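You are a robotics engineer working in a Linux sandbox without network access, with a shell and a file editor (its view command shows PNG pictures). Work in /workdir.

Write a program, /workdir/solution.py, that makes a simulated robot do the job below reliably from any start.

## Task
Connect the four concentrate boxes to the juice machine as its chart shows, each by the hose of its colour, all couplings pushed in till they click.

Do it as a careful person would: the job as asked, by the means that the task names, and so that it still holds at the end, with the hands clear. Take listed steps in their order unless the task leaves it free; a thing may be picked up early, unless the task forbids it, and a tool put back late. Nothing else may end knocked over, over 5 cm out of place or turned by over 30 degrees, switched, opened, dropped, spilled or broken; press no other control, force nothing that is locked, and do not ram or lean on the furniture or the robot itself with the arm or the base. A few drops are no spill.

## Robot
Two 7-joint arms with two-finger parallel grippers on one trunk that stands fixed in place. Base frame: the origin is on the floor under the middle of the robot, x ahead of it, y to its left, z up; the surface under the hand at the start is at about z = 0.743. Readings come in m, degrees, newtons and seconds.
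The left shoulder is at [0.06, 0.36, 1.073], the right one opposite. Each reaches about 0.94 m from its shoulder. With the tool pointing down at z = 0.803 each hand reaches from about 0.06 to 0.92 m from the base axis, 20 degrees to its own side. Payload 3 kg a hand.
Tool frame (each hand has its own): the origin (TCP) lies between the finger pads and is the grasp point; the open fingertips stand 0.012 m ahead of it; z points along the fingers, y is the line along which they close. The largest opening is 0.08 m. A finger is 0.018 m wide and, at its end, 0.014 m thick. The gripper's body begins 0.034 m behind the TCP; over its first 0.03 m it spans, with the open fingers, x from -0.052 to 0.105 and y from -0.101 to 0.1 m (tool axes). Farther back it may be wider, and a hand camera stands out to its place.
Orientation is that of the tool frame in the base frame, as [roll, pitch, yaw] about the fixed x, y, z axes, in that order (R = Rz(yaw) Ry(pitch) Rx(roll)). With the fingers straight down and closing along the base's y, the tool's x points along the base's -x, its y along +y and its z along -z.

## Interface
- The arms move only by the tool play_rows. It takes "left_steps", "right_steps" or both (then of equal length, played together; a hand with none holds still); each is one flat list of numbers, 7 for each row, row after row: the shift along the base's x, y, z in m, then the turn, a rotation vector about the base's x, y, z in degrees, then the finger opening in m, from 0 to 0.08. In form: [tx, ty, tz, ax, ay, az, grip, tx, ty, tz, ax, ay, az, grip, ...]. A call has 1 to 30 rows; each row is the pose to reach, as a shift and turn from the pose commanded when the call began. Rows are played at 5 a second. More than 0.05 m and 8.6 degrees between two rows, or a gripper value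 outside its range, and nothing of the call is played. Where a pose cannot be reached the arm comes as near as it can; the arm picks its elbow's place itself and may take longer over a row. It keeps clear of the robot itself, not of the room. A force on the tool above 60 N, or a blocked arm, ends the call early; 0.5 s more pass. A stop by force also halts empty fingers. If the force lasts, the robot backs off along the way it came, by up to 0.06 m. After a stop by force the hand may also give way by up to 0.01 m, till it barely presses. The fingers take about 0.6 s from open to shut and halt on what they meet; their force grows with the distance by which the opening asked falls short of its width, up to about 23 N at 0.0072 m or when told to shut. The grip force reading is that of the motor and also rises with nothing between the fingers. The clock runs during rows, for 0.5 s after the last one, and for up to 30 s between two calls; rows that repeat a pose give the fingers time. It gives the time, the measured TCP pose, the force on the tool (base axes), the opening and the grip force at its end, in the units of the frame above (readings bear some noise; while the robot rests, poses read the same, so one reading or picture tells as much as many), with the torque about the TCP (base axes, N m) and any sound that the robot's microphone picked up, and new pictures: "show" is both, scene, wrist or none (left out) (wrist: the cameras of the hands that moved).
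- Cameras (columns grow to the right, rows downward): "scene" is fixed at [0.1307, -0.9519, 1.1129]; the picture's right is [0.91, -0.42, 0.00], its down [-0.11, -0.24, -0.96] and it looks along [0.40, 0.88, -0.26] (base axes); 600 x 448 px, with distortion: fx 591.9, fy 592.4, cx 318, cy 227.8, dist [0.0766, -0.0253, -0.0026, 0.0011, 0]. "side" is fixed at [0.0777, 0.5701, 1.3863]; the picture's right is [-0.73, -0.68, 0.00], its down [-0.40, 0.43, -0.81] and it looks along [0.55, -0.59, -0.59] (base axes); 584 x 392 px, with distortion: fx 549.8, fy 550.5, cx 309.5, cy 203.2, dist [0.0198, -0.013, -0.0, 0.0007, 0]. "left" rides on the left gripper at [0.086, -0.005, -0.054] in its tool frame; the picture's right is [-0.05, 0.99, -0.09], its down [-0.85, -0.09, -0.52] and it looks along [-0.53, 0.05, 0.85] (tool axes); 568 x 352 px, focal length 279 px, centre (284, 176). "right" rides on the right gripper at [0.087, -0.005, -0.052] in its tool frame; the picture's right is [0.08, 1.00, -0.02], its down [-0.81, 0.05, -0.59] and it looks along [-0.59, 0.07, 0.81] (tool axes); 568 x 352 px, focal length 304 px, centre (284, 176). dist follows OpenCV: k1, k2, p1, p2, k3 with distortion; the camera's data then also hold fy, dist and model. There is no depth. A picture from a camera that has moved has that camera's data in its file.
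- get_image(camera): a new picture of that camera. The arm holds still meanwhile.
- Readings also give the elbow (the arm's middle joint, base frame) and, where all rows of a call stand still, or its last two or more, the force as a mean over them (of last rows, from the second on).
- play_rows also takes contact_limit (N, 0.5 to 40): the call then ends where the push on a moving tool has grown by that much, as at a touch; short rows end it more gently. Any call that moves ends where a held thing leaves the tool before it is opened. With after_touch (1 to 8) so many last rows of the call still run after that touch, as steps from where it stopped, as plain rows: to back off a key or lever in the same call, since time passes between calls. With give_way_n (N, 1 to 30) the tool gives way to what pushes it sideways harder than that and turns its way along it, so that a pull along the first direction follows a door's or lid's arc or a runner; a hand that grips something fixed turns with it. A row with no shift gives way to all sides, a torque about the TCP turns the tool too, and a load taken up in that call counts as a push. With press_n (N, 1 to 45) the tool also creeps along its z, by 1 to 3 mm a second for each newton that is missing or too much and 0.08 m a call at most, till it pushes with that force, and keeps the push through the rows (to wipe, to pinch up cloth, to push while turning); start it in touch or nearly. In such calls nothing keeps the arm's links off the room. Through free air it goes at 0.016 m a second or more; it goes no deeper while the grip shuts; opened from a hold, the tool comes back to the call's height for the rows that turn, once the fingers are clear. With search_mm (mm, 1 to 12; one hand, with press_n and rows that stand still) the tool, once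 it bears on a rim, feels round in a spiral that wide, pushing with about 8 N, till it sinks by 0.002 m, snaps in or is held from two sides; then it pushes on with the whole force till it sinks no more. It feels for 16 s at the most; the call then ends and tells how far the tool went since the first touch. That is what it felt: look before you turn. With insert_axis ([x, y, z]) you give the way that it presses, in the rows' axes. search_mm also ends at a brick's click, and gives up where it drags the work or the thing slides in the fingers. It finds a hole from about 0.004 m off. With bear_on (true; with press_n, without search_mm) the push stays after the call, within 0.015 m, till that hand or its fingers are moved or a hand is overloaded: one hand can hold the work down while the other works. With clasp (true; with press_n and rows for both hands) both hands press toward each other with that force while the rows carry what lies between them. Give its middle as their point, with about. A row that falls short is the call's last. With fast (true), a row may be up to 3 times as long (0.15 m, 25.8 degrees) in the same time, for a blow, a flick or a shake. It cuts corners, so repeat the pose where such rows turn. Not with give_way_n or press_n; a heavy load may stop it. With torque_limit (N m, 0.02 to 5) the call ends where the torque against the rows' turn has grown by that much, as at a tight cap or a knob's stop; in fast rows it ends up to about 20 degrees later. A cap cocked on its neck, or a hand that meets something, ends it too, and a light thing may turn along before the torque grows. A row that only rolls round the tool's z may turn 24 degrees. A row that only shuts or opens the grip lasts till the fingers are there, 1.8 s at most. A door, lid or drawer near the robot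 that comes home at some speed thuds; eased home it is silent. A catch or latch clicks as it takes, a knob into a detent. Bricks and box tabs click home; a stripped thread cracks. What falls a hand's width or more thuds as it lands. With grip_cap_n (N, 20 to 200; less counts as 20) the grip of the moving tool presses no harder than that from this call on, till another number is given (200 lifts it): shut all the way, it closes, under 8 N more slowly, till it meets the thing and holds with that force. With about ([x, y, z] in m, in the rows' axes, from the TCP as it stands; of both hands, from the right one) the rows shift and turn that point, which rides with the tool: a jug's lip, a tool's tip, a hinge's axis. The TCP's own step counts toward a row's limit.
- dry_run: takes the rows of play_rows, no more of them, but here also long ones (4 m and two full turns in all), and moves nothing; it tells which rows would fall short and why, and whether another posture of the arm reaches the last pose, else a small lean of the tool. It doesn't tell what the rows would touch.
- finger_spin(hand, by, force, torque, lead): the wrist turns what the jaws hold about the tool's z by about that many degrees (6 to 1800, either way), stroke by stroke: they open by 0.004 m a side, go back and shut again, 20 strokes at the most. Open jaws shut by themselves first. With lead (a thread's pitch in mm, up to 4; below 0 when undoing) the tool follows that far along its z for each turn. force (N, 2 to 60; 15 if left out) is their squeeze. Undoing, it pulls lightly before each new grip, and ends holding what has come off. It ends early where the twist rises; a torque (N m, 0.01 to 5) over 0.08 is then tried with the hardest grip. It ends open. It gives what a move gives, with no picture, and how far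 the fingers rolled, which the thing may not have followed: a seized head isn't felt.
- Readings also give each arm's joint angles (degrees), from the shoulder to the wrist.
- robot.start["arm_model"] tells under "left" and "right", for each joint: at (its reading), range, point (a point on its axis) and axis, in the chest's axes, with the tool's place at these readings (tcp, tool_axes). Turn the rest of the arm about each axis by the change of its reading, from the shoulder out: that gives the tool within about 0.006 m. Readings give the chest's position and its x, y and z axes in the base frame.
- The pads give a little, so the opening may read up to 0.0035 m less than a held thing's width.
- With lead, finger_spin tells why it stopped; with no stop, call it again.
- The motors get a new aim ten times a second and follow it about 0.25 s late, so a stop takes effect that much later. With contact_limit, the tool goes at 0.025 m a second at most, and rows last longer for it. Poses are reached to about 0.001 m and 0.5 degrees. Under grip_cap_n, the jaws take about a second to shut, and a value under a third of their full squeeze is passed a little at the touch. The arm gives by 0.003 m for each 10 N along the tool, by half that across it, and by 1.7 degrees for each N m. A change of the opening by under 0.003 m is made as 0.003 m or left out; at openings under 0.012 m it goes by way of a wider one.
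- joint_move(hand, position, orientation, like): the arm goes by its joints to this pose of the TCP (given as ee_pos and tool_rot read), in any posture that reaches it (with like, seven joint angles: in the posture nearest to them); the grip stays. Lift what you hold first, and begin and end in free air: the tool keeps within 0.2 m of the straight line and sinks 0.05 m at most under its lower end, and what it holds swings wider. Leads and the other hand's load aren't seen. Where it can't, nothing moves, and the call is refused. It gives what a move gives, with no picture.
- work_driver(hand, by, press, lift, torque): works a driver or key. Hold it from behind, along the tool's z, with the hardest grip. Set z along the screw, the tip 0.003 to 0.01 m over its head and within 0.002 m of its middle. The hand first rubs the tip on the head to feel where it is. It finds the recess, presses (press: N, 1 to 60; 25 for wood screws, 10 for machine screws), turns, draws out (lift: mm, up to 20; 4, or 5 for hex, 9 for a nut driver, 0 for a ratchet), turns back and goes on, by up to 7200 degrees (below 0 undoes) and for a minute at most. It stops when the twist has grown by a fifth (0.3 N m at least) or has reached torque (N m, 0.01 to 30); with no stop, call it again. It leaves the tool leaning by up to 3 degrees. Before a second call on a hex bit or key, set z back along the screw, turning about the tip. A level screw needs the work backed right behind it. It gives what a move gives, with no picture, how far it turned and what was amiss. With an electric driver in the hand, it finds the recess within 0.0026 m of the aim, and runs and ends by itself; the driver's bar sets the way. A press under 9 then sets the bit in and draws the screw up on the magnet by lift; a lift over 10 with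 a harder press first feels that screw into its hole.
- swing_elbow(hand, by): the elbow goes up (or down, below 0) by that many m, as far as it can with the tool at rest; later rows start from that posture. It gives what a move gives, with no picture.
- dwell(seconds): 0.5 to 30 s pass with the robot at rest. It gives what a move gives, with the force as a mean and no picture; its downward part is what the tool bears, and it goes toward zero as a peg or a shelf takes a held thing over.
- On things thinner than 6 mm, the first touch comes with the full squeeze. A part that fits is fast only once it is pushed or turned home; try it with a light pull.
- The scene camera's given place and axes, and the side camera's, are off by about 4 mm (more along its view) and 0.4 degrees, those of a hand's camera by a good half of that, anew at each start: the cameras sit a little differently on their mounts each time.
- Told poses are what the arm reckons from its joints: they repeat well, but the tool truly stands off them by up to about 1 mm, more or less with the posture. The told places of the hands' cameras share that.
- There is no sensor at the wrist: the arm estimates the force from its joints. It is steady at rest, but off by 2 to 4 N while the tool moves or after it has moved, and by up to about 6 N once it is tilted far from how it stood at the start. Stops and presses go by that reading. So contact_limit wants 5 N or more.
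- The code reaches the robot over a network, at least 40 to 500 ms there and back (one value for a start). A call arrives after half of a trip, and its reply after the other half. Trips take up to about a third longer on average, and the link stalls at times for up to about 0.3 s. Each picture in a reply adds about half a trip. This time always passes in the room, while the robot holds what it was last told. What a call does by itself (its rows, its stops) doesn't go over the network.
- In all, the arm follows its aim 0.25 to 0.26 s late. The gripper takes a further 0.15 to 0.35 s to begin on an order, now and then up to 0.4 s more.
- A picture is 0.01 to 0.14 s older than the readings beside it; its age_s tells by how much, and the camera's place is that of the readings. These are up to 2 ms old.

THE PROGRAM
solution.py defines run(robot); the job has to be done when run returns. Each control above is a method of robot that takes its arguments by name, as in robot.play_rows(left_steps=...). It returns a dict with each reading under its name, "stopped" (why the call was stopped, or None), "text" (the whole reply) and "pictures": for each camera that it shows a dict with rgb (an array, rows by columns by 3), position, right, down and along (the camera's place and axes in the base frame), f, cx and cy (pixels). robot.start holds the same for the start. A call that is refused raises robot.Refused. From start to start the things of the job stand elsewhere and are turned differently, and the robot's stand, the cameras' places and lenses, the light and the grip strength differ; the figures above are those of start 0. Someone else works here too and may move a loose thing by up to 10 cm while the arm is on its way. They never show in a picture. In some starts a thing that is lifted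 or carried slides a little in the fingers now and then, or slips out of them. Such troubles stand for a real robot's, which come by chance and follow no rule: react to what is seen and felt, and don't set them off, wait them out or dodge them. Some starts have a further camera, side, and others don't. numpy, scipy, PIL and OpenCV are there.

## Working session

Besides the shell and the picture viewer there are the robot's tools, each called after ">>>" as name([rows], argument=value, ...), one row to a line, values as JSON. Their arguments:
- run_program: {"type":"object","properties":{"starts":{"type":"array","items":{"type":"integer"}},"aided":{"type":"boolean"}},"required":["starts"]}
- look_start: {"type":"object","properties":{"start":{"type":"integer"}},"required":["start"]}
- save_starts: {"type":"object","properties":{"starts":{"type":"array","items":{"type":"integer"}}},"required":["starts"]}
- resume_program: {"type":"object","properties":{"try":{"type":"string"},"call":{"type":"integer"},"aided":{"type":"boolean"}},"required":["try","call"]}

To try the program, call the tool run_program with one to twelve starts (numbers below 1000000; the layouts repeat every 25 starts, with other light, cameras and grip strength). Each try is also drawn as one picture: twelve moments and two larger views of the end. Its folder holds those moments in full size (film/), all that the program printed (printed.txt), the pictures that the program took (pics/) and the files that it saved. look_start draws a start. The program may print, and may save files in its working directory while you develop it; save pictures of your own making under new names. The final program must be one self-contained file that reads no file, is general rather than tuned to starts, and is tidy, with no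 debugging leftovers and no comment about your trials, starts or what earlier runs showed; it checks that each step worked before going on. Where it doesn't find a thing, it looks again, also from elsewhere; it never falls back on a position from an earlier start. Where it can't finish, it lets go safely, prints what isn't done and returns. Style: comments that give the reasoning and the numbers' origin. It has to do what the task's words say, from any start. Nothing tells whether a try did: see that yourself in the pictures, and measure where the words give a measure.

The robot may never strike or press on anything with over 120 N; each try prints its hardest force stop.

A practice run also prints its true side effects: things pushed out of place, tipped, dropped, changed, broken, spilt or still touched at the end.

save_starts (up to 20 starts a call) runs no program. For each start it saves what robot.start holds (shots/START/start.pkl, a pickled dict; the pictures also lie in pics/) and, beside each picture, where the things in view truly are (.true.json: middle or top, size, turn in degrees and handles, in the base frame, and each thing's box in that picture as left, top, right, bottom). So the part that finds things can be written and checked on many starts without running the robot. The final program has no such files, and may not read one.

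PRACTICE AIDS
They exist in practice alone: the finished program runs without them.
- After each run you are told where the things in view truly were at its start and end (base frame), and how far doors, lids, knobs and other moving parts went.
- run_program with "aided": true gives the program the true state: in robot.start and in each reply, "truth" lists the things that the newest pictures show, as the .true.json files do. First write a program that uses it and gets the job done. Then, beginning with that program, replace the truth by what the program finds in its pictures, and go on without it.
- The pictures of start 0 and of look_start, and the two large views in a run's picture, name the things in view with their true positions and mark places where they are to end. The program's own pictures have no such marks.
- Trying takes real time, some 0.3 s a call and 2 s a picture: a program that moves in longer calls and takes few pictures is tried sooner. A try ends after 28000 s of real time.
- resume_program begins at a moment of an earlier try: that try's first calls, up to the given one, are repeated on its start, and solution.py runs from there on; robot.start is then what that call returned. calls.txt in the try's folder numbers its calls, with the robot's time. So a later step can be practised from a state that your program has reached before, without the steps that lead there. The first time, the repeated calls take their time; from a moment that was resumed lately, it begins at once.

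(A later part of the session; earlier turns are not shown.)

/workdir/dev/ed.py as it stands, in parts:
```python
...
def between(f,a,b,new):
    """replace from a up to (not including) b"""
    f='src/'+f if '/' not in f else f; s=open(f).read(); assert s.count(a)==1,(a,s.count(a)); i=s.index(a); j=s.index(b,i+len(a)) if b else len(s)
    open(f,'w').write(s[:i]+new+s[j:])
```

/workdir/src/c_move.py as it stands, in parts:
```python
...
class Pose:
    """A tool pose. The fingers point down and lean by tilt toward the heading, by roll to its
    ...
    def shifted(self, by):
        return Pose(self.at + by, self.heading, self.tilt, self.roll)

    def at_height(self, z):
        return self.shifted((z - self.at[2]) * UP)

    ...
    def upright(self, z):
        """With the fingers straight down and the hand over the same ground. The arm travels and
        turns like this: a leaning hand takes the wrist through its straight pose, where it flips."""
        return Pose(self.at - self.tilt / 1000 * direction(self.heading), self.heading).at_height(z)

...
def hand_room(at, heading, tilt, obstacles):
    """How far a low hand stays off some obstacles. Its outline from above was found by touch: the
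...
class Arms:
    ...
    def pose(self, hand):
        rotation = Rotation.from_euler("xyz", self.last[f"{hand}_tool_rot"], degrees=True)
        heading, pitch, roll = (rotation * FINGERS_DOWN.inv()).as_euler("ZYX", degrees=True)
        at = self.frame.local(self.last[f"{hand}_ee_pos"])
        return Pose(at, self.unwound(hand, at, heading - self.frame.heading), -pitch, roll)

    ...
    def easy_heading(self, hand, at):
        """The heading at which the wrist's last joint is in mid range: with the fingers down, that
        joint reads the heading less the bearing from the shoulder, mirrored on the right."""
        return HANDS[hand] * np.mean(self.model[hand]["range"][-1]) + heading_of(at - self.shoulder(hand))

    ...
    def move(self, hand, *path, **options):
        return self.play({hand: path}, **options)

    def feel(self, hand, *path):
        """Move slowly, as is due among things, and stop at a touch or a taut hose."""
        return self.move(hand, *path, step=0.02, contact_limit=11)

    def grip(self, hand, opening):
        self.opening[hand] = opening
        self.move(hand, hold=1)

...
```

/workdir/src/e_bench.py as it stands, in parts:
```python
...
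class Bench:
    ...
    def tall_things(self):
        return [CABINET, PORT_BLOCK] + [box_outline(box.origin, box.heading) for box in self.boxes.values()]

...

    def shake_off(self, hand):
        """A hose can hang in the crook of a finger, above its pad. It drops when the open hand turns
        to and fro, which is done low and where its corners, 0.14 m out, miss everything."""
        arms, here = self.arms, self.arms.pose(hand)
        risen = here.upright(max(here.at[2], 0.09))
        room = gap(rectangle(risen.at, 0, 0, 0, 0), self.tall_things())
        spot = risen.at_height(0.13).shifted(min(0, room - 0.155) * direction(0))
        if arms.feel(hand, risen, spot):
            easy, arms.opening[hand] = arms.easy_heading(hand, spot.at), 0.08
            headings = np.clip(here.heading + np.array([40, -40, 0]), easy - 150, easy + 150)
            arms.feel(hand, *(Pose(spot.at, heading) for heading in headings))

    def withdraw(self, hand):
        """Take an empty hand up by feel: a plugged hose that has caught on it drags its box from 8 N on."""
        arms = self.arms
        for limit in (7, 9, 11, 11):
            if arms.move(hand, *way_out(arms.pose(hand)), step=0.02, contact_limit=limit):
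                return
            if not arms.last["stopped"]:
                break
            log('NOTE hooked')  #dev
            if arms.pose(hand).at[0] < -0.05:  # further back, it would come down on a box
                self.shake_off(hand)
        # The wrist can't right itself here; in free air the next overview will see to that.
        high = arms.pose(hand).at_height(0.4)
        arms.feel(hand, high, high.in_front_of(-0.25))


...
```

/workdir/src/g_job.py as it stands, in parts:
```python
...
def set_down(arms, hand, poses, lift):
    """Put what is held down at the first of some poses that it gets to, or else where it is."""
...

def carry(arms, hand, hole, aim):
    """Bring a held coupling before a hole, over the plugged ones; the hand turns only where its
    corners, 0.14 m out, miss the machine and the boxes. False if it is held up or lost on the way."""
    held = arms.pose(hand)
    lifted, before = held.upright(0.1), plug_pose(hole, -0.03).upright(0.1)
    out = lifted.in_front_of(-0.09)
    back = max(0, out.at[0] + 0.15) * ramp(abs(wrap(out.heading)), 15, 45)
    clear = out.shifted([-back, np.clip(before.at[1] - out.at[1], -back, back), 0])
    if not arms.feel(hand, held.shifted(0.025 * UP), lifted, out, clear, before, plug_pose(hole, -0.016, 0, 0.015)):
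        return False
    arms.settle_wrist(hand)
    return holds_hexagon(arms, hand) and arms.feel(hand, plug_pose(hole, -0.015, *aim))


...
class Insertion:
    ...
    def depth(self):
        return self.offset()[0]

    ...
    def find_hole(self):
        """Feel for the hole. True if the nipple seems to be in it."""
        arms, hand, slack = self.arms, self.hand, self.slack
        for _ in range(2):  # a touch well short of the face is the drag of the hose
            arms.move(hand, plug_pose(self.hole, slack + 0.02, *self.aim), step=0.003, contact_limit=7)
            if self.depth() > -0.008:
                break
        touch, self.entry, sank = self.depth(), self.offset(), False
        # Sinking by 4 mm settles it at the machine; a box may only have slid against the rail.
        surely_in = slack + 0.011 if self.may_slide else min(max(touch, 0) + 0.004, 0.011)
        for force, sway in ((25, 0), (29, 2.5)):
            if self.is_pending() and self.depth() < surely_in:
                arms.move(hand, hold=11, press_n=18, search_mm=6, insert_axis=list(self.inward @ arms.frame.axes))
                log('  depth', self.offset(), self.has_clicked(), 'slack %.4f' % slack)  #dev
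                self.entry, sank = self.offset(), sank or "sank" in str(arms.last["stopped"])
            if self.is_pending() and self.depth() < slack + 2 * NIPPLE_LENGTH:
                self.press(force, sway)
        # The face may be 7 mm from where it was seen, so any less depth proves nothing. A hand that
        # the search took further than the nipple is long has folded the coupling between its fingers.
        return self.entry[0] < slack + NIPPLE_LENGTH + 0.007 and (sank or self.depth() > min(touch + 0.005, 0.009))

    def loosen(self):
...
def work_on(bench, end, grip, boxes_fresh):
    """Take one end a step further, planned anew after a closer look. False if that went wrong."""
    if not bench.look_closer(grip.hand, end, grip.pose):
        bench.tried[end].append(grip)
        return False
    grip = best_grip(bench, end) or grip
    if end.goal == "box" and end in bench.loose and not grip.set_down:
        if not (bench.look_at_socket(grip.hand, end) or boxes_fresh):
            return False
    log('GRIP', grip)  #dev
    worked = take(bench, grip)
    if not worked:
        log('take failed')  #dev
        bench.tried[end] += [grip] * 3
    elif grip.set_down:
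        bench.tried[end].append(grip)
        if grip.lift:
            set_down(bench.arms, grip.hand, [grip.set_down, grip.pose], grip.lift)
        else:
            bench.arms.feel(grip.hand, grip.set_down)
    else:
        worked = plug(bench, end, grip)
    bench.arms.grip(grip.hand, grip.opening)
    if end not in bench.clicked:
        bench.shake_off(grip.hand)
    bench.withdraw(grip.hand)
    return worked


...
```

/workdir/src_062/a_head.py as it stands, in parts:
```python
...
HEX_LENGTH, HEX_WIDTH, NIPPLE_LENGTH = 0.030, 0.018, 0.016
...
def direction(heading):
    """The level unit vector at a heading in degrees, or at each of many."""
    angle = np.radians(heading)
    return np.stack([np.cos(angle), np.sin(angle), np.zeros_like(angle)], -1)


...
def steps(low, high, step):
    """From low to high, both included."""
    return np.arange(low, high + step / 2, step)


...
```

```bash
cd /workdir && cat > /tmp/e.py <<'EOF'
import sys; sys.path.insert(0,'dev'); from ed import *
sub('src/g_job.py',
"""        # The face may be 7 mm from where it was seen, so any less depth proves nothing. A hand that
        # the search took further than the nipple is long has folded the coupling between its fingers.
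        return self.entry[0] < slack + NIPPLE_LENGTH + 0.007 and (sank or self.depth() > min(touch + 0.005, 0.009))
""",
"""        # The face may be 7 mm from where it was seen, so any less depth proves nothing. A search that
        # went further into the machine than the nipple is long has folded the coupling in the fingers.
        folded = not self.may_slide and self.entry[0] > NIPPLE_LENGTH + 0.007
        return not folded and (sank or self.depth() > min(touch + 0.005, 0.009))
""",
"""        if grip.lift:
            set_down(bench.arms, grip.hand, [grip.set_down, grip.pose], grip.lift)
        else:
            bench.arms.feel(grip.hand, grip.set_down)
""",
"""        if grip.lift:
            set_down(bench.arms, grip.hand, [grip.set_down, grip.pose], grip.lift)
        else:
            rake(bench.arms, grip)
""",
"""def carry(arms, hand, hole, aim):
""",
"""def rake(arms, grip):
    \"\"\"Draw the fingertips along, then a little way back, off any plugged hose that they have pulled taut.\"\"\"
    arms.move(grip.hand, grip.set_down, step=0.02, contact_limit=7)
    here = arms.pose(grip.hand)
    arms.feel(grip.hand, here.shifted(np.clip(grip.pose.at - here.at, -0.02, 0.02)))


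def carry(arms, hand, hole, aim):
""")
between('src/e_bench.py', "    def shake_off(self, hand):", "    def withdraw(self, hand):",
'''    def shake_off(self, hand, taut=False):
        """A hose can hang in the crook of a finger, above its pad. It drops when the open hand turns
        to and fro, which is done low and far enough forward to miss everything. A hose that holds
        the hand back is slackest as near to the holes as that allows."""
        arms, here = self.arms, self.arms.pose(hand)
        risen = here.upright(max(here.at[2], 0.09))
        easy = arms.easy_heading(hand, risen.at)
        headings = np.clip(here.heading + np.array([40, -40, 0]), easy - 150, easy + 150)
        spots = risen.at_height(0.1 if taut else 0.13).at - np.outer(steps(-0.1 * taut, 0.2, 0.005), direction(0))
        room = hand_room(spots[:, None], np.linspace(*headings[:2], 9)[None], 0, self.tall_things()).min(1)
        spot = spots[np.argmax((room > 0.025) & (spots[:, 0] < -0.1))]
        if arms.feel(hand, risen, Pose(spot, here.heading)):
            arms.opening[hand] = 0.08
            arms.feel(hand, *(Pose(spot, heading) for heading in headings))

''')
sub('src/e_bench.py', "                self.shake_off(hand)\n", "                self.shake_off(hand, taut=True)\n")
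EOF
python /tmp/e.py && sed -n '/def shake_off/,/^def way_out/p' src/e_bench.py && dev/build.sh && python dev/mock.py 052_start723 260 | tail -3
```

```text
    def shake_off(self, hand, taut=False):
        """A hose can hang in the crook of a finger, above its pad. It drops when the open hand turns
        to and fro, which is done low and far enough forward to miss everything. A hose that holds
        the hand back is slackest as near to the holes as that allows."""
        arms, here = self.arms, self.arms.pose(hand)
        risen = here.upright(max(here.at[2], 0.09))
        easy = arms.easy_heading(hand, risen.at)
        headings = np.clip(here.heading + np.array([40, -40, 0]), easy - 150, easy + 150)
        spots = risen.at_height(0.1 if taut else 0.13).at - np.outer(steps(-0.1 * taut, 0.2, 0.005), direction(0))
        room = hand_room(spots[:, None], np.linspace(*headings[:2], 9)[None], 0, self.tall_things()).min(1)
        spot = spots[np.argmax((room > 0.025) & (spots[:, 0] < -0.1))]
        if arms.feel(hand, risen, Pose(spot, here.heading)):
            arms.opening[hand] = 0.08
            arms.feel(hand, *(Pose(spot, heading) for heading in headings))

    def withdraw(self, hand):
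        """Take an empty hand up by feel: a plugged hose that has caught on it drags its box from 8 N on."""
        arms = self.arms
        for limit in (7, 9, 11, 11):
            if arms.move(hand, *way_out(arms.pose(hand)), step=0.02, contact_limit=limit):
                return
            if not arms.last["stopped"]:
                break
            log('NOTE hooked')  #dev
            if arms.pose(hand).at[0] < -0.05:  # further back, it would come down on a box
                self.shake_off(hand, taut=True)
        # The wrist can't right itself here; in free air the next overview will see to that.
        high = arms.pose(hand).at_height(0.4)
        arms.feel(hand, high, high.in_front_of(-0.25))


def way_out(pose):
1746 solution.py
ok, cut off
```

```bash
cd /workdir && cp -r src src_064
```

```text
(no output)
```

>>> run_program(starts=[2012,2013,2014,2015,2016,2017,2018,2019,2020,2021,2022,2024])

```text
start 2012: the program ran to its end; ended at 828 s after 240 calls; force stops 1, the hardest at 85 N; side effects: none; picture: runs/064_start2012/film.png
truly, at the start (base frame, m): orange hose middle [0.583, 0.024, 0.742]; orange coupling middle [0.59, 0.304, 0.746], turned -179.0 degrees; orange coupling middle [0.534, -0.256, 0.746], turned 6.0 degrees; green hose middle [0.425, -0.135, 0.743]; green coupling middle [0.454, 0.14, 0.747], turned -83.0 degrees; green coupling middle [0.372, -0.41, 0.746], turned -180.0 degrees; purple hose middle [0.647, -0.15, 0.742]; purple coupling middle [0.661, 0.123, 0.746], turned -175.0 degrees; purple coupling middle [0.542, -0.412, 0.746], turned 122.0 degrees; yellow hose middle [0.484, -0.053, 0.747]; yellow coupling middle [0.488, 0.224, 0.746], turned -38.0 degrees; yellow coupling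 middle [0.6, -0.294, 0.753], turned -24.0 degrees; grape concentrate box middle [0.726, -0.343, 0.832], turned -92.0 degrees; apple concentrate box middle [0.766, 0.183, 0.832], turned -88.0 degrees; pineapple concentrate box middle [0.678, -0.489, 0.832], turned -78.0 degrees; orange concentrate box middle [0.753, 0.357, 0.832], turned -108.0 degrees
truly, at the end (base frame, m): orange hose middle [0.594, 0.172, 0.76]; orange coupling middle [0.723, 0.357, 0.787], turned 36.0 degrees; orange coupling middle [0.692, -0.021, 0.787], turned -127.0 degrees; green hose middle [0.569, 0.041, 0.763]; green coupling middle [0.711, 0.187, 0.787], turned 14.0 degrees; green coupling middle [0.683, -0.137, 0.787], turned 0.0 degrees; purple hose middle [0.572, -0.148, 0.758]; purple coupling middle [0.697, 0.037, 0.787], turned -36.0 degrees; purple coupling middle [0.664, -0.351, 0.787], turned -112.0 degrees; yellow hose middle [0.563, -0.268, 0.765]; yellow coupling middle [0.688, -0.079, 0.787], turned 103.0 degrees; yellow coupling middle [0.654, -0.48, 0.787], turned 27.0 degrees

start 2013: the program ran to its end; ended at 951 s after 291 calls; force stops 2, the hardest at 64 N; side effects: none; picture: runs/064_start2013/film.png
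truly, at the start (base frame, m): orange hose middle [0.71, -0.039, 0.753]; orange coupling middle [0.636, 0.231, 0.757], turned -166.0 degrees; orange coupling middle [0.699, -0.321, 0.757], turned 38.0 degrees; green hose middle [0.543, -0.249, 0.754]; green coupling middle [0.508, 0.034, 0.757], turned -159.0 degrees; green coupling middle [0.577, -0.532, 0.757], turned 12.0 degrees; purple hose middle [0.642, -0.151, 0.753]; purple coupling middle [0.649, 0.131, 0.757], turned 167.0 degrees; purple coupling middle [0.598, -0.433, 0.757], turned 154.0 degrees; yellow hose middle [0.553, -0.114, 0.754]; yellow coupling middle [0.533, 0.171, 0.757], turned 9.0 degrees; yellow coupling middle [0.576, -0.399, 0.757], turned -153.0 degrees; grape concentrate box middle [0.829, -0.35, 0.843], turned -120.0 degrees; pineapple concentrate box middle [0.826, -0.527, 0.843], turned -78.0 degrees
truly, at the end (base frame, m): orange hose middle [0.681, 0.09, 0.771]; orange coupling middle [0.785, 0.303, 0.798], turned 57.0 degrees; orange coupling middle [0.792, -0.099, 0.798], turned -165.0 degrees; green hose middle [0.664, -0.064, 0.772]; green coupling middle [0.791, 0.106, 0.798], turned 45.0 degrees; green coupling middle [0.793, -0.215, 0.798], turned 161.0 degrees; purple hose middle [0.677, -0.227, 0.767]; purple coupling middle [0.791, -0.041, 0.798], turned 4.0 degrees; purple coupling middle [0.792, -0.401, 0.798], turned -120.0 degrees; yellow hose middle [0.67, -0.329, 0.772]; yellow coupling middle [0.792, -0.157, 0.798], turned 91.0 degrees; yellow coupling middle [0.795, -0.505, 0.798], turned 91.0 degrees

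start 2014: the program ran to its end; ended at 1166 s after 339 calls; force stops 0; side effects: none; picture: runs/064_start2014/film.png
truly, at the start (base frame, m): orange hose middle [0.571, -0.004, 0.74]; orange coupling middle [0.523, 0.278, 0.742], turned 117.0 degrees; orange coupling middle [0.604, -0.288, 0.743], turned -97.0 degrees; green hose middle [0.423, -0.215, 0.74]; green coupling middle [0.401, 0.069, 0.742], turned 8.0 degrees; green coupling middle [0.5, -0.487, 0.742], turned -163.0 degrees; purple hose middle [0.6, -0.185, 0.738]; purple coupling middle [0.626, 0.094, 0.742], turned -175.0 degrees; purple coupling middle [0.612, -0.459, 0.742], turned -158.0 degrees; yellow hose middle [0.418, -0.029, 0.74]; yellow coupling middle [0.444, 0.252, 0.742], turned 29.0 degrees; yellow coupling middle [0.477, -0.295, 0.742], turned -151.0 degrees; apple concentrate box middle [0.722, 0.143, 0.828], turned -76.0 degrees; grape concentrate box middle [0.721, -0.323, 0.828], turned -108.0 degrees; pineapple concentrate box middle [0.717, -0.486, 0.828], turned -120.0 degrees; orange concentrate box middle [0.703, 0.389, 0.828], turned -64.0 degrees
truly, at the end (base frame, m): orange hose middle [0.565, 0.148, 0.756]; orange coupling middle [0.68, 0.342, 0.783], turned 68.0 degrees; orange coupling middle [0.67, -0.048, 0.783], turned 169.0 degrees; green hose middle [0.592, -0.061, 0.776]; green coupling middle [0.673, 0.142, 0.783], turned -54.0 degrees; green coupling middle [0.668, -0.165, 0.783], turned -173.0 degrees; purple hose middle [0.547, -0.164, 0.753]; purple coupling middle [0.672, 0.009, 0.783], turned -5.0 degrees; purple coupling middle [0.665, -0.335, 0.783], turned -177.0 degrees; yellow hose middle [0.56, -0.302, 0.768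]; yellow coupling middle [0.67, -0.107, 0.783], turned 90.0 degrees; yellow coupling middle [0.661, -0.513, 0.783], turned 88.0 degrees

start 2015: the program ran to its end; ended at 1207 s after 364 calls; force stops 3, the hardest at 73 N; side effects: none; picture: runs/064_start2015/film.png
truly, at the start (base frame, m): orange hose middle [0.681, -0.028, 0.756]; orange coupling middle [0.665, 0.258, 0.759], turned 165.0 degrees; orange coupling middle [0.737, -0.308, 0.759], turned 23.0 degrees; green hose middle [0.484, 0.022, 0.754]; green coupling middle [0.487, 0.301, 0.759], turned -17.0 degrees; green coupling middle [0.585, -0.237, 0.759], turned -155.0 degrees; purple hose middle [0.618, -0.12, 0.754]; purple coupling middle [0.575, 0.16, 0.759], turned 14.0 degrees; purple coupling middle [0.724, -0.383, 0.759], turned 105.0 degrees; yellow hose middle [0.678, -0.094, 0.756]; yellow coupling middle [0.75, 0.169, 0.759], turned -174.0 degrees; yellow coupling middle [0.611, -0.357, 0.759], turned -2.0 degrees; apple concentrate box middle [0.842, 0.225, 0.845], turned -69.0 degrees; orange concentrate box middle [0.832, 0.367, 0.845], turned -75.0 degrees; grape concentrate box middle [0.853, -0.245, 0.845], turned -77.0 degrees; pineapple concentrate box middle [0.876, -0.472, 0.845], turned -112.0 degrees
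truly, at the end (base frame, m): orange hose middle [0.647, 0.169, 0.771]; orange coupling middle [0.753, 0.363, 0.799], turned -43.0 degrees; orange coupling middle [0.776, 0.001, 0.799], turned 126.0 degrees; green hose middle [0.649, 0.046, 0.775]; green coupling middle [0.762, 0.231, 0.799], turned -23.0 degrees; green coupling middle [0.783, -0.115, 0.799], turned -96.0 degrees; purple hose middle [0.659, -0.124, 0.775]; purple coupling middle [0.772, 0.059, 0.799], turned -63.0 degrees; purple coupling middle [0.77, -0.244, 0.799], turned 159.0 degrees; yellow hose middle [0.674, -0.236, 0.771]; yellow coupling middle [0.779, -0.057, 0.799], turned -2.0 degrees; yellow coupling middle [0.796, -0.437, 0.799], turned -151.0 degrees

start 2016: the program ran to its end; ended at 1416 s after 380 calls; force stops 1, the hardest at 60 N; side effects: none; picture: runs/064_start2016/film.png
truly, at the start (base frame, m): orange hose middle [0.674, -0.072, 0.753]; orange coupling middle [0.688, 0.213, 0.756], turned 166.0 degrees; orange coupling middle [0.683, -0.356, 0.756], turned -8.0 degrees; green hose middle [0.602, -0.255, 0.752]; green coupling middle [0.549, 0.026, 0.756], turned -79.0 degrees; green coupling middle [0.648, -0.538, 0.756], turned 161.0 degrees; purple hose middle [0.684, -0.179, 0.752]; purple coupling middle [0.782, 0.086, 0.756], turned 27.0 degrees; purple coupling middle [0.682, -0.452, 0.756], turned -173.0 degrees; yellow hose middle [0.564, -0.01, 0.752]; yellow coupling middle [0.673, 0.253, 0.756], turned 93.0 degrees; yellow coupling middle [0.483, -0.28, 0.756], turned 160.0 degrees; grape concentrate box middle [0.8, -0.354, 0.842], turned -117.0 degrees
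truly, at the end (base frame, m): orange hose middle [0.687, 0.101, 0.771]; orange coupling middle [0.815, 0.288, 0.797], turned 11.0 degrees; orange coupling middle [0.785, -0.095, 0.797], turned -96.0 degrees; green hose middle [0.664, -0.029, 0.774]; green coupling middle [0.803, 0.122, 0.797], turned 148.0 degrees; green coupling middle [0.776, -0.21, 0.797], turned 92.0 degrees; purple hose middle [0.649, -0.193, 0.767]; purple coupling middle [0.79, -0.037, 0.797], turned 39.0 degrees; purple coupling middle [0.763, -0.359, 0.797], turned 146.0 degrees; yellow hose middle [0.644, -0.317, 0.773]; yellow coupling middle [0.781, -0.153, 0.797], turned -39.0 degrees; yellow coupling middle [0.744, -0.526, 0.797], turned 70.0 degrees

start 2017: the program ran to its end; ended at 863 s after 249 calls; force stops 1, the hardest at 60 N; side effects: none; picture: runs/064_start2017/film.png
truly, at the start (base frame, m): orange hose middle [0.686, 0.071, 0.738]; orange coupling middle [0.691, 0.353, 0.743], turned -16.0 degrees; orange coupling middle [0.74, -0.209, 0.743], turned 12.0 degrees; green hose middle [0.61, -0.212, 0.738]; green coupling middle [0.529, 0.063, 0.743], turned 74.0 degrees; green coupling middle [0.69, -0.487, 0.743], turned 179.0 degrees; purple hose middle [0.65, -0.113, 0.741]; purple coupling middle [0.621, 0.169, 0.743], turned -166.0 degrees; purple coupling middle [0.732, -0.381, 0.743], turned 5.0 degrees; yellow hose middle [0.61, -0.05, 0.738]; yellow coupling middle [0.527, 0.224, 0.743], turned 109.0 degrees; yellow coupling middle [0.697, -0.323, 0.743], turned -172.0 degrees; apple concentrate box middle [0.798, 0.166, 0.829], turned -67.0 degrees; orange concentrate box middle [0.823, 0.376, 0.829], turned -83.0 degrees
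truly, at the end (base frame, m): orange hose middle [0.652, 0.158, 0.757]; orange coupling middle [0.74, 0.367, 0.784], turned 53.0 degrees; orange coupling middle [0.781, -0.02, 0.784], turned -122.0 degrees; green hose middle [0.648, 0.002, 0.757]; green coupling middle [0.759, 0.182, 0.784], turned 40.0 degrees; green coupling middle [0.793, -0.136, 0.783], turned -150.0 degrees; purple hose middle [0.669, -0.145, 0.753]; purple coupling middle [0.774, 0.037, 0.784], turned -12.0 degrees; purple coupling middle [0.81, -0.293, 0.784], turned -143.0 degrees; yellow hose middle [0.706, -0.298, 0.763]; yellow coupling middle [0.787, -0.079, 0.783], turned 17.0 degrees; yellow coupling middle [0.831, -0.49, 0.784], turned 154.0 degrees

start 2018: the program ran to its end; ended at 1172 s after 313 calls; force stops 0; side effects: none; picture: runs/064_start2018/film.png
truly, at the start (base frame, m): orange hose middle [0.73, -0.055, 0.742]; orange coupling middle [0.76, 0.227, 0.746], turned 169.0 degrees; orange coupling middle [0.74, -0.334, 0.746], turned -178.0 degrees; green hose middle [0.52, -0.267, 0.742]; green coupling middle [0.556, 0.016, 0.746], turned 147.0 degrees; green coupling middle [0.466, -0.548, 0.746], turned 144.0 degrees; purple hose middle [0.651, -0.263, 0.744]; purple coupling middle [0.665, 0.022, 0.747], turned -92.0 degrees; purple coupling middle [0.636, -0.548, 0.746], turned -29.0 degrees; yellow hose middle [0.646, -0.108, 0.742]; yellow coupling middle [0.695, 0.162, 0.746], turned -174.0 degrees; yellow coupling middle [0.542, -0.37, 0.746], turned 161.0 degrees; apple concentrate box middle [0.884, 0.016, 0.832], turned -100.0 degrees; orange concentrate box middle [0.912, 0.202, 0.832], turned -97.0 degrees
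truly, at the end (base frame, m): orange hose middle [0.709, 0.018, 0.76]; orange coupling middle [0.846, 0.202, 0.787], turned 37.0 degrees; orange coupling middle [0.806, -0.166, 0.787], turned 163.0 degrees; green hose middle [0.7, -0.159, 0.769]; green coupling middle [0.804, 0.021, 0.787], turned 65.0 degrees; green coupling middle [0.793, -0.281, 0.787], turned -148.0 degrees; purple hose middle [0.668, -0.259, 0.757]; purple coupling middle [0.812, -0.108, 0.787], turned -96.0 degrees; purple coupling middle [0.776, -0.428, 0.787], turned -147.0 degrees; yellow hose middle [0.655, -0.385, 0.764]; yellow coupling middle [0.799, -0.224, 0.787], turned 12.0 degrees; yellow coupling middle [0.76, -0.565, 0.787], turned 178.0 degrees

start 2019: the program ran to its end; ended at 1245 s after 357 calls; force stops 1, the hardest at 87 N; side effects: none; picture: runs/064_start2019/film.png
truly, at the start (base frame, m): orange hose middle [0.67, 0.077, 0.752]; orange coupling middle [0.601, 0.349, 0.756], turned -162.0 degrees; orange coupling middle [0.669, -0.206, 0.756], turned 53.0 degrees; green hose middle [0.467, -0.012, 0.752]; green coupling middle [0.447, 0.273, 0.756], turned 156.0 degrees; green coupling middle [0.476, -0.297, 0.756], turned 159.0 degrees; purple hose middle [0.607, -0.092, 0.752]; purple coupling middle [0.649, 0.191, 0.756], turned 4.0 degrees; purple coupling middle [0.571, -0.376, 0.756], turned 144.0 degrees; yellow hose middle [0.573, -0.03, 0.752]; yellow coupling middle [0.591, 0.249, 0.756], turned 171.0 degrees; yellow coupling middle [0.498, -0.304, 0.756], turned 144.0 degrees; pineapple concentrate box middle [0.745, -0.507, 0.842], turned -124.0 degrees; grape concentrate box middle [0.793, -0.34, 0.842], turned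 -94.0 degrees; apple concentrate box middle [0.789, 0.185, 0.842], turned -111.0 degrees; orange concentrate box middle [0.824, 0.376, 0.842], turned -48.0 degrees
truly, at the end (base frame, m): orange hose middle [0.619, 0.142, 0.77]; orange coupling middle [0.754, 0.312, 0.797], turned -6.0 degrees; orange coupling middle [0.731, -0.028, 0.797], turned -97.0 degrees; green hose middle [0.605, 0.024, 0.772]; green coupling middle [0.744, 0.179, 0.797], turned 19.0 degrees; green coupling middle [0.724, -0.144, 0.797], turned 132.0 degrees; purple hose middle [0.604, -0.108, 0.769]; purple coupling middle [0.735, 0.03, 0.797], turned 8.0 degrees; purple coupling middle [0.708, -0.305, 0.797], turned 118.0 degrees; yellow hose middle [0.625, -0.303, 0.78]; yellow coupling middle [0.728, -0.086, 0.797], turned 38.0 degrees; yellow coupling middle [0.701, -0.531, 0.797], turned 159.0 degrees

start 2020: the program ran to its end; ended at 1157 s after 339 calls; force stops 0; side effects: none; picture: runs/064_start2020/film.png
truly, at the start (base frame, m): orange hose middle [0.679, 0.198, 0.743]; orange coupling middle [0.666, 0.483, 0.746], turned 177.0 degrees; orange coupling middle [0.727, -0.078, 0.746], turned -69.0 degrees; green hose middle [0.532, 0.13, 0.743]; green coupling middle [0.429, 0.392, 0.746], turned 5.0 degrees; green coupling middle [0.565, -0.15, 0.746], turned 7.0 degrees; purple hose middle [0.674, -0.016, 0.743]; purple coupling middle [0.616, 0.261, 0.746], turned -71.0 degrees; purple coupling middle [0.718, -0.296, 0.746], turned 65.0 degrees; yellow hose middle [0.587, 0.048, 0.743]; yellow coupling middle [0.499, 0.32, 0.746], turned 98.0 degrees; yellow coupling middle [0.667, -0.226, 0.746], turned 164.0 degrees; apple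 concentrate box middle [0.781, 0.36, 0.832], turned -57.0 degrees
truly, at the end (base frame, m): orange hose middle [0.689, 0.285, 0.781]; orange coupling middle [0.736, 0.511, 0.787], turned -68.0 degrees; orange coupling middle [0.777, 0.16, 0.786], turned -92.0 degrees; green hose middle [0.663, 0.159, 0.77]; green coupling middle [0.751, 0.362, 0.786], turned 60.0 degrees; green coupling middle [0.791, 0.045, 0.787], turned -104.0 degrees; purple hose middle [0.67, 0.052, 0.759]; purple coupling middle [0.77, 0.218, 0.786], turned 36.0 degrees; purple coupling middle [0.808, -0.104, 0.786], turned 144.0 degrees; yellow hose middle [0.708, -0.121, 0.767]; yellow coupling middle [0.784, 0.103, 0.787], turned -122.0 degrees; yellow coupling middle [0.832, -0.316, 0.787], turned 130.0 degrees

start 2021: the program ran to its end; ended at 1187 s after 329 calls; force stops 0; side effects: none; picture: runs/064_start2021/film.png
truly, at the start (base frame, m): orange hose middle [0.64, -0.115, 0.745]; orange coupling middle [0.595, 0.16, 0.749], turned -72.0 degrees; orange coupling middle [0.657, -0.397, 0.748], turned 166.0 degrees; green hose middle [0.475, -0.177, 0.744]; green coupling middle [0.546, 0.091, 0.748], turned -26.0 degrees; green coupling middle [0.528, -0.442, 0.748], turned -167.0 degrees; purple hose middle [0.635, -0.234, 0.746]; purple coupling middle [0.72, 0.035, 0.748], turned -6.0 degrees; purple coupling middle [0.643, -0.509, 0.748], turned -168.0 degrees; yellow hose middle [0.584, 0.061, 0.744]; yellow coupling middle [0.549, 0.336, 0.748], turned -176.0 degrees; yellow coupling middle [0.518, -0.212, 0.748], turned 145.0 degrees; apple concentrate box middle [0.786, 0.171, 0.834], turned -92.0 degrees; grape concentrate box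 middle [0.817, -0.306, 0.834], turned -104.0 degrees; orange concentrate box middle [0.81, 0.346, 0.834], turned -46.0 degrees; pineapple concentrate box middle [0.83, -0.506, 0.834], turned -54.0 degrees
truly, at the end (base frame, m): orange hose middle [0.662, 0.172, 0.766]; orange coupling middle [0.739, 0.4, 0.789], turned -24.0 degrees; orange coupling middle [0.754, -0.049, 0.79], turned 47.0 degrees; green hose middle [0.628, -0.005, 0.764]; green coupling middle [0.747, 0.175, 0.789], turned -34.0 degrees; green coupling middle [0.758, -0.166, 0.789], turned 176.0 degrees; purple hose middle [0.636, -0.162, 0.767]; purple coupling middle [0.752, 0.008, 0.789], turned -88.0 degrees; purple coupling middle [0.763, -0.319, 0.789], turned 166.0 degrees; yellow hose middle [0.64, -0.293, 0.764]; yellow coupling middle [0.755, -0.108, 0.789], turned -56.0 degrees; yellow coupling middle [0.769, -0.461, 0.789], turned 176.0 degrees

start 2022: the program ran to its end; ended at 1072 s after 349 calls; force stops 4, the hardest at 75 N; side effects: ju grape box tipped; ju grape box was pushed out of place; ju pineapple hose is still touched; picture: runs/064_start2022/film.png
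truly, at the start (base frame, m): orange hose middle [0.609, -0.134, 0.747]; orange coupling middle [0.622, 0.128, 0.752], turned -150.0 degrees; orange coupling middle [0.585, -0.398, 0.752], turned -159.0 degrees; green hose middle [0.43, -0.143, 0.747]; green coupling middle [0.455, 0.125, 0.752], turned -158.0 degrees; green coupling middle [0.436, -0.403, 0.752], turned -145.0 degrees; purple hose middle [0.526, -0.17, 0.749]; purple coupling middle [0.503, 0.116, 0.752], turned -84.0 degrees; purple coupling middle [0.541, -0.456, 0.752], turned 114.0 degrees; yellow hose middle [0.516, 0.015, 0.747]; yellow coupling middle [0.559, 0.298, 0.752], turned 150.0 degrees; yellow coupling middle [0.48, -0.268, 0.752], turned 159.0 degrees; apple concentrate box middle [0.767, 0.178, 0.838], turned -85.0 degrees; orange concentrate box middle [0.698, 0.341, 0.838], turned -117.0 degrees; grape concentrate box middle [0.718, -0.288, 0.838], turned -97.0 degrees; pineapple concentrate box middle [0.738, -0.509, 0.838], turned -92.0 degrees
truly, at the end (base frame, m): orange hose middle [0.551, 0.125, 0.766]; orange coupling middle [0.674, 0.294, 0.793], turned 35.0 degrees; orange coupling middle [0.684, -0.021, 0.793], turned 171.0 degrees; green hose middle [0.427, -0.142, 0.747]; green coupling middle [0.456, 0.129, 0.752], turned -166.0 degrees; green coupling middle [0.436, -0.403, 0.752], turned -150.0 degrees; purple hose middle [0.6, -0.224, 0.834]; purple coupling middle [0.625, -0.013, 0.752], turned -11.0 degrees; purple coupling middle [0.723, -0.336, 0.922], turned -46.0 degrees; yellow hose middle [0.611, -0.193, 0.836]; yellow coupling middle [0.683, -0.078, 0.794], turned 141.0 degrees; yellow coupling middle [0.679, -0.433, 0.793], turned -2.0 degrees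; apple concentrate box middle [0.767, 0.178, 0.838], turned -85.0 degrees; grape concentrate box middle [0.8, -0.334, 0.853], turned -88.0 degrees; orange concentrate box middle [0.767, 0.299, 0.838], turned -87.0 degrees; pineapple concentrate box middle [0.765, -0.468, 0.838], turned -112.0 degrees
Stopped: the four boxes can't be made out.
Not done: the orange hose isn't connected to the machine.
Not done: the orange hose isn't connected to the box.
Not done: the yellow hose isn't connected to the machine.
Not done: the yellow hose isn't connected to the box.
Not done: the green hose isn't connected to the machine.
Not done: the green hose isn't connected to the box.
Not done: the purple hose isn't connected to the machine.

start 2024: the program ran to its end; ended at 1152 s after 346 calls; force stops 0; side effects: none; picture: runs/064_start2024/film.png
truly, at the start (base frame, m): orange hose middle [0.601, -0.027, 0.738]; orange coupling middle [0.6, 0.259, 0.741], turned 170.0 degrees; orange coupling middle [0.578, -0.312, 0.742], turned -99.0 degrees; green hose middle [0.431, -0.19, 0.737]; green coupling middle [0.376, 0.091, 0.741], turned 82.0 degrees; green coupling middle [0.462, -0.475, 0.741], turned 117.0 degrees; purple hose middle [0.555, -0.106, 0.737]; purple coupling middle [0.553, 0.175, 0.741], turned -10.0 degrees; purple coupling middle [0.639, -0.375, 0.741], turned 153.0 degrees; yellow hose middle [0.506, 0.032, 0.737]; yellow coupling middle [0.51, 0.318, 0.741], turned 4.0 degrees; yellow coupling middle [0.518, -0.255, 0.741], turned 172.0 degrees; grape concentrate box middle [0.749, -0.337, 0.827], turned -98.0 degrees; apple concentrate box middle [0.727, 0.14, 0.827], turned -61.0 degrees; pineapple concentrate box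 middle [0.761, -0.516, 0.827], turned -130.0 degrees; orange concentrate box middle [0.733, 0.342, 0.827], turned -133.0 degrees
truly, at the end (base frame, m): orange hose middle [0.575, 0.151, 0.757]; orange coupling middle [0.673, 0.36, 0.782], turned -54.0 degrees; orange coupling middle [0.693, -0.037, 0.782], turned -41.0 degrees; green hose middle [0.566, 0.0, 0.752]; green coupling middle [0.681, 0.174, 0.782], turned 82.0 degrees; green coupling middle [0.698, -0.153, 0.782], turned 150.0 degrees; purple hose middle [0.577, -0.164, 0.757]; purple coupling middle [0.69, 0.021, 0.782], turned -4.0 degrees; purple coupling middle [0.705, -0.336, 0.782], turned -149.0 degrees; yellow hose middle [0.597, -0.302, 0.762]; yellow coupling middle [0.696, -0.095, 0.782], turned 18.0 degrees; yellow coupling middle [0.715, -0.497, 0.782], turned -97.0 degrees
```

```bash
cd /workdir && dev/sum.sh 064
```

```text
== runs/064_start2012 real 07:28:42 real 07:46:08  untwist 3 reach 0
Pg Py Po Pp | c49 pb R - - + | c72 pm Lrake | c88 pm R raised5 + | c107 gb R raised5 - - + | c131 gm L - + | c151 yb R - OVER165! + | c173 ym R raised5 + | c193 ob L + | c214 om L - +
== runs/064_start2013 real 07:28:06 real 07:46:59  untwist 4 reach 0
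Pg Pp OVER14! Po Py Po | c71 ob Lfree | c88 ob L - - - - + | c113 om R - + | c133 pb Rfree | c150 pb R - + | c172 pm R raised5 - - + | c193 gb R - - OVER208! + | c217 gm R raised5 - - - + | c240 yb R - - - + | c264 ym R raised5 - +
== runs/064_start2014 real 07:28:05 real 07:52:18  untwist 3 reach 0
Po Py Pg Pp Po | c64 pb Rfree | c80 pb R - - - + | c104 pm Lrake | c120 pm Lrake | c136 pm Lrake | c152 pm R raised5 - - - + | c174 ob L - - + | c197 om L raised5 - - - + | c220 gb R raised5 - - - + | c245 gm L - - - + | c267 yb Rfree | c284 yb R elbow - - + | c308 ym R raised6 - - - - - +
== runs/064_start2015 real 07:28:05 real 07:54:22  untwist 2 reach 0
Po Pp Pg Py Pp | c59 yb Rfree | c76 yb R - - - - OVER93! + | c101 ym R raised6 - - - - + | c124 ob L - - - OVER140! + | c148 om Rrake | c164 om L raised5 NONE! | c188 om Rfree | c206 om Rrake | c222 om L raised5 - - - - + | c245 pb Rfree | c261 pb R - - - - + | c286 pm R raised6 - - - + | c308 gb L - - - - OVER325! + | c334 gm R raised6 - - - - - - +
== runs/064_start2016 real 07:29:25 real 07:57:58  untwist 9 reach 1
Po Py Pg Pp Po Pg Pg Pg | c110 pb R - + | c131 pm Rfree | c150 pm R - - + | c172 ob L raised4 - + | c194 om L - + | c214 gb Lfree | c231 yb R elbow reach242! - + | c254 ym R raised5 - - - + | c277 gb Lfree | c294 gb L - - OVER309! + | c317 gm R raised5 NONE! Py | c353 gm R raised5 - - +
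== runs/064_start2017 real 07:29:24 real 07:46:39  untwist 2 reach 0
Pg Pp Py | c43 ob L - - - + | c67 om R - - - + | c89 pb R - - - + | c113 pm R raised5 - - + | c134 yb R - - - OVER150! + | c158 ym R raised5 - - - + | c180 gb Lfree | c198 gb L - - + | c221 gm R - - - +
== runs/064_start2018 real 07:29:17 real 07:56:35  untwist 4 reach 2
Pg Pp Po Py | c49 ob L - - + | c73 om R elbow reach82! - - - - + | c97 gb R - - + | c120 gm R - - - + | c143 pb R - - - - + | c168 pm Rfree | c186 pm Lfree TAKE! | c204 pm R raised5 - - - - NONE! | c235 pm R raised5 - - - + | c257 yb R elbow reach268! - - - - + | c283 ym R - - - - +
== runs/064_start2019 real 07:29:25 real 07:53:36  untwist 3 reach 1
Po Py Po Pp Pg | c68 pb R - - - + | c92 pm L raised4 - - + | c113 ob Lfree | c130 ob L - - - + | c154 om Lrake | c170 om L raised5 - - OVER183! - - - regrip NONE! half {orange/machine} | c207 om R - - - + | c226 gb Lfree | c243 yb Rfree | c260 yb R elbow reach271! - - - + | c285 ym R - - + | c307 gb L - - + | c330 gm L - - +
== runs/064_start2020 real 07:28:42 real 07:56:46  untwist 6 reach 0
Pg Pp Po | c45 ob Lfree | c63 ob L + | c84 om L - - + | c105 gb L elbow - - - + | c131 gm L - - + | c152 pb R - + | c174 pm Lrake | c190 pm L raised4 - - - - - + unseen {orange/box} Po Py Po Po | c269 yb R - - - + | c293 ym R TAKE! | c310 ym L raised6 - - - +
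== runs/064_start2021 real 07:28:04 real 07:53:07  untwist 4 reach 1
Po Py Pg Pp | c59 pb R - - - - NONE! | c91 pb R - + | c113 pm Lrake | c129 pm L - + | c148 ob Lfree | c165 ob L - - - + | c189 om L raised6 - - - - - - - - regrip + hooked | c232 yb R elbow reach243! - + | c255 ym R - + | c276 gb L - + | c298 gm R - - - +
== runs/064_start2022 real 07:28:42 real 07:52:40  untwist 5 reach 1
Po Py Pp | c53 ob Lrake | c69 ob Lrake | c85 ob Rfree | c102 ob L - - + | c125 om L raised5 - - - + | c147 yb R raised5 elbow reach158! - - - - + | c173 ym R raised5 NONE! | c194 ym R raised7 - - - - - - - regrip NONE! | c234 ym Rfree | c252 ym R - - + | c273 pb R - - + | c296 pm Rfree | c314 pm Lrake hooked hooked hooked hooked OVER334! OVER334! unseen {orange/box, yellow/box, yellow/machine, orange/machine} OVER338! OVER338! OVER342! OVER342! OVER346! OVER346!
== runs/064_start2024 real 07:28:40 real 07:53:13  untwist 4 reach 1
Po Py Pg Py Po Pp Po | c84 pb Rfree | c100 ob Lrake | c116 gb R - - regrip + | c152 gm L - - - + | c174 pb R - - + | c197 pm R raised6 - - - - NONE! | c230 pm L raised5 - - - + | c251 ob L - + | c273 om L raised6 - - + | c295 yb R elbow reach306! - - + | c319 ym R - +
```

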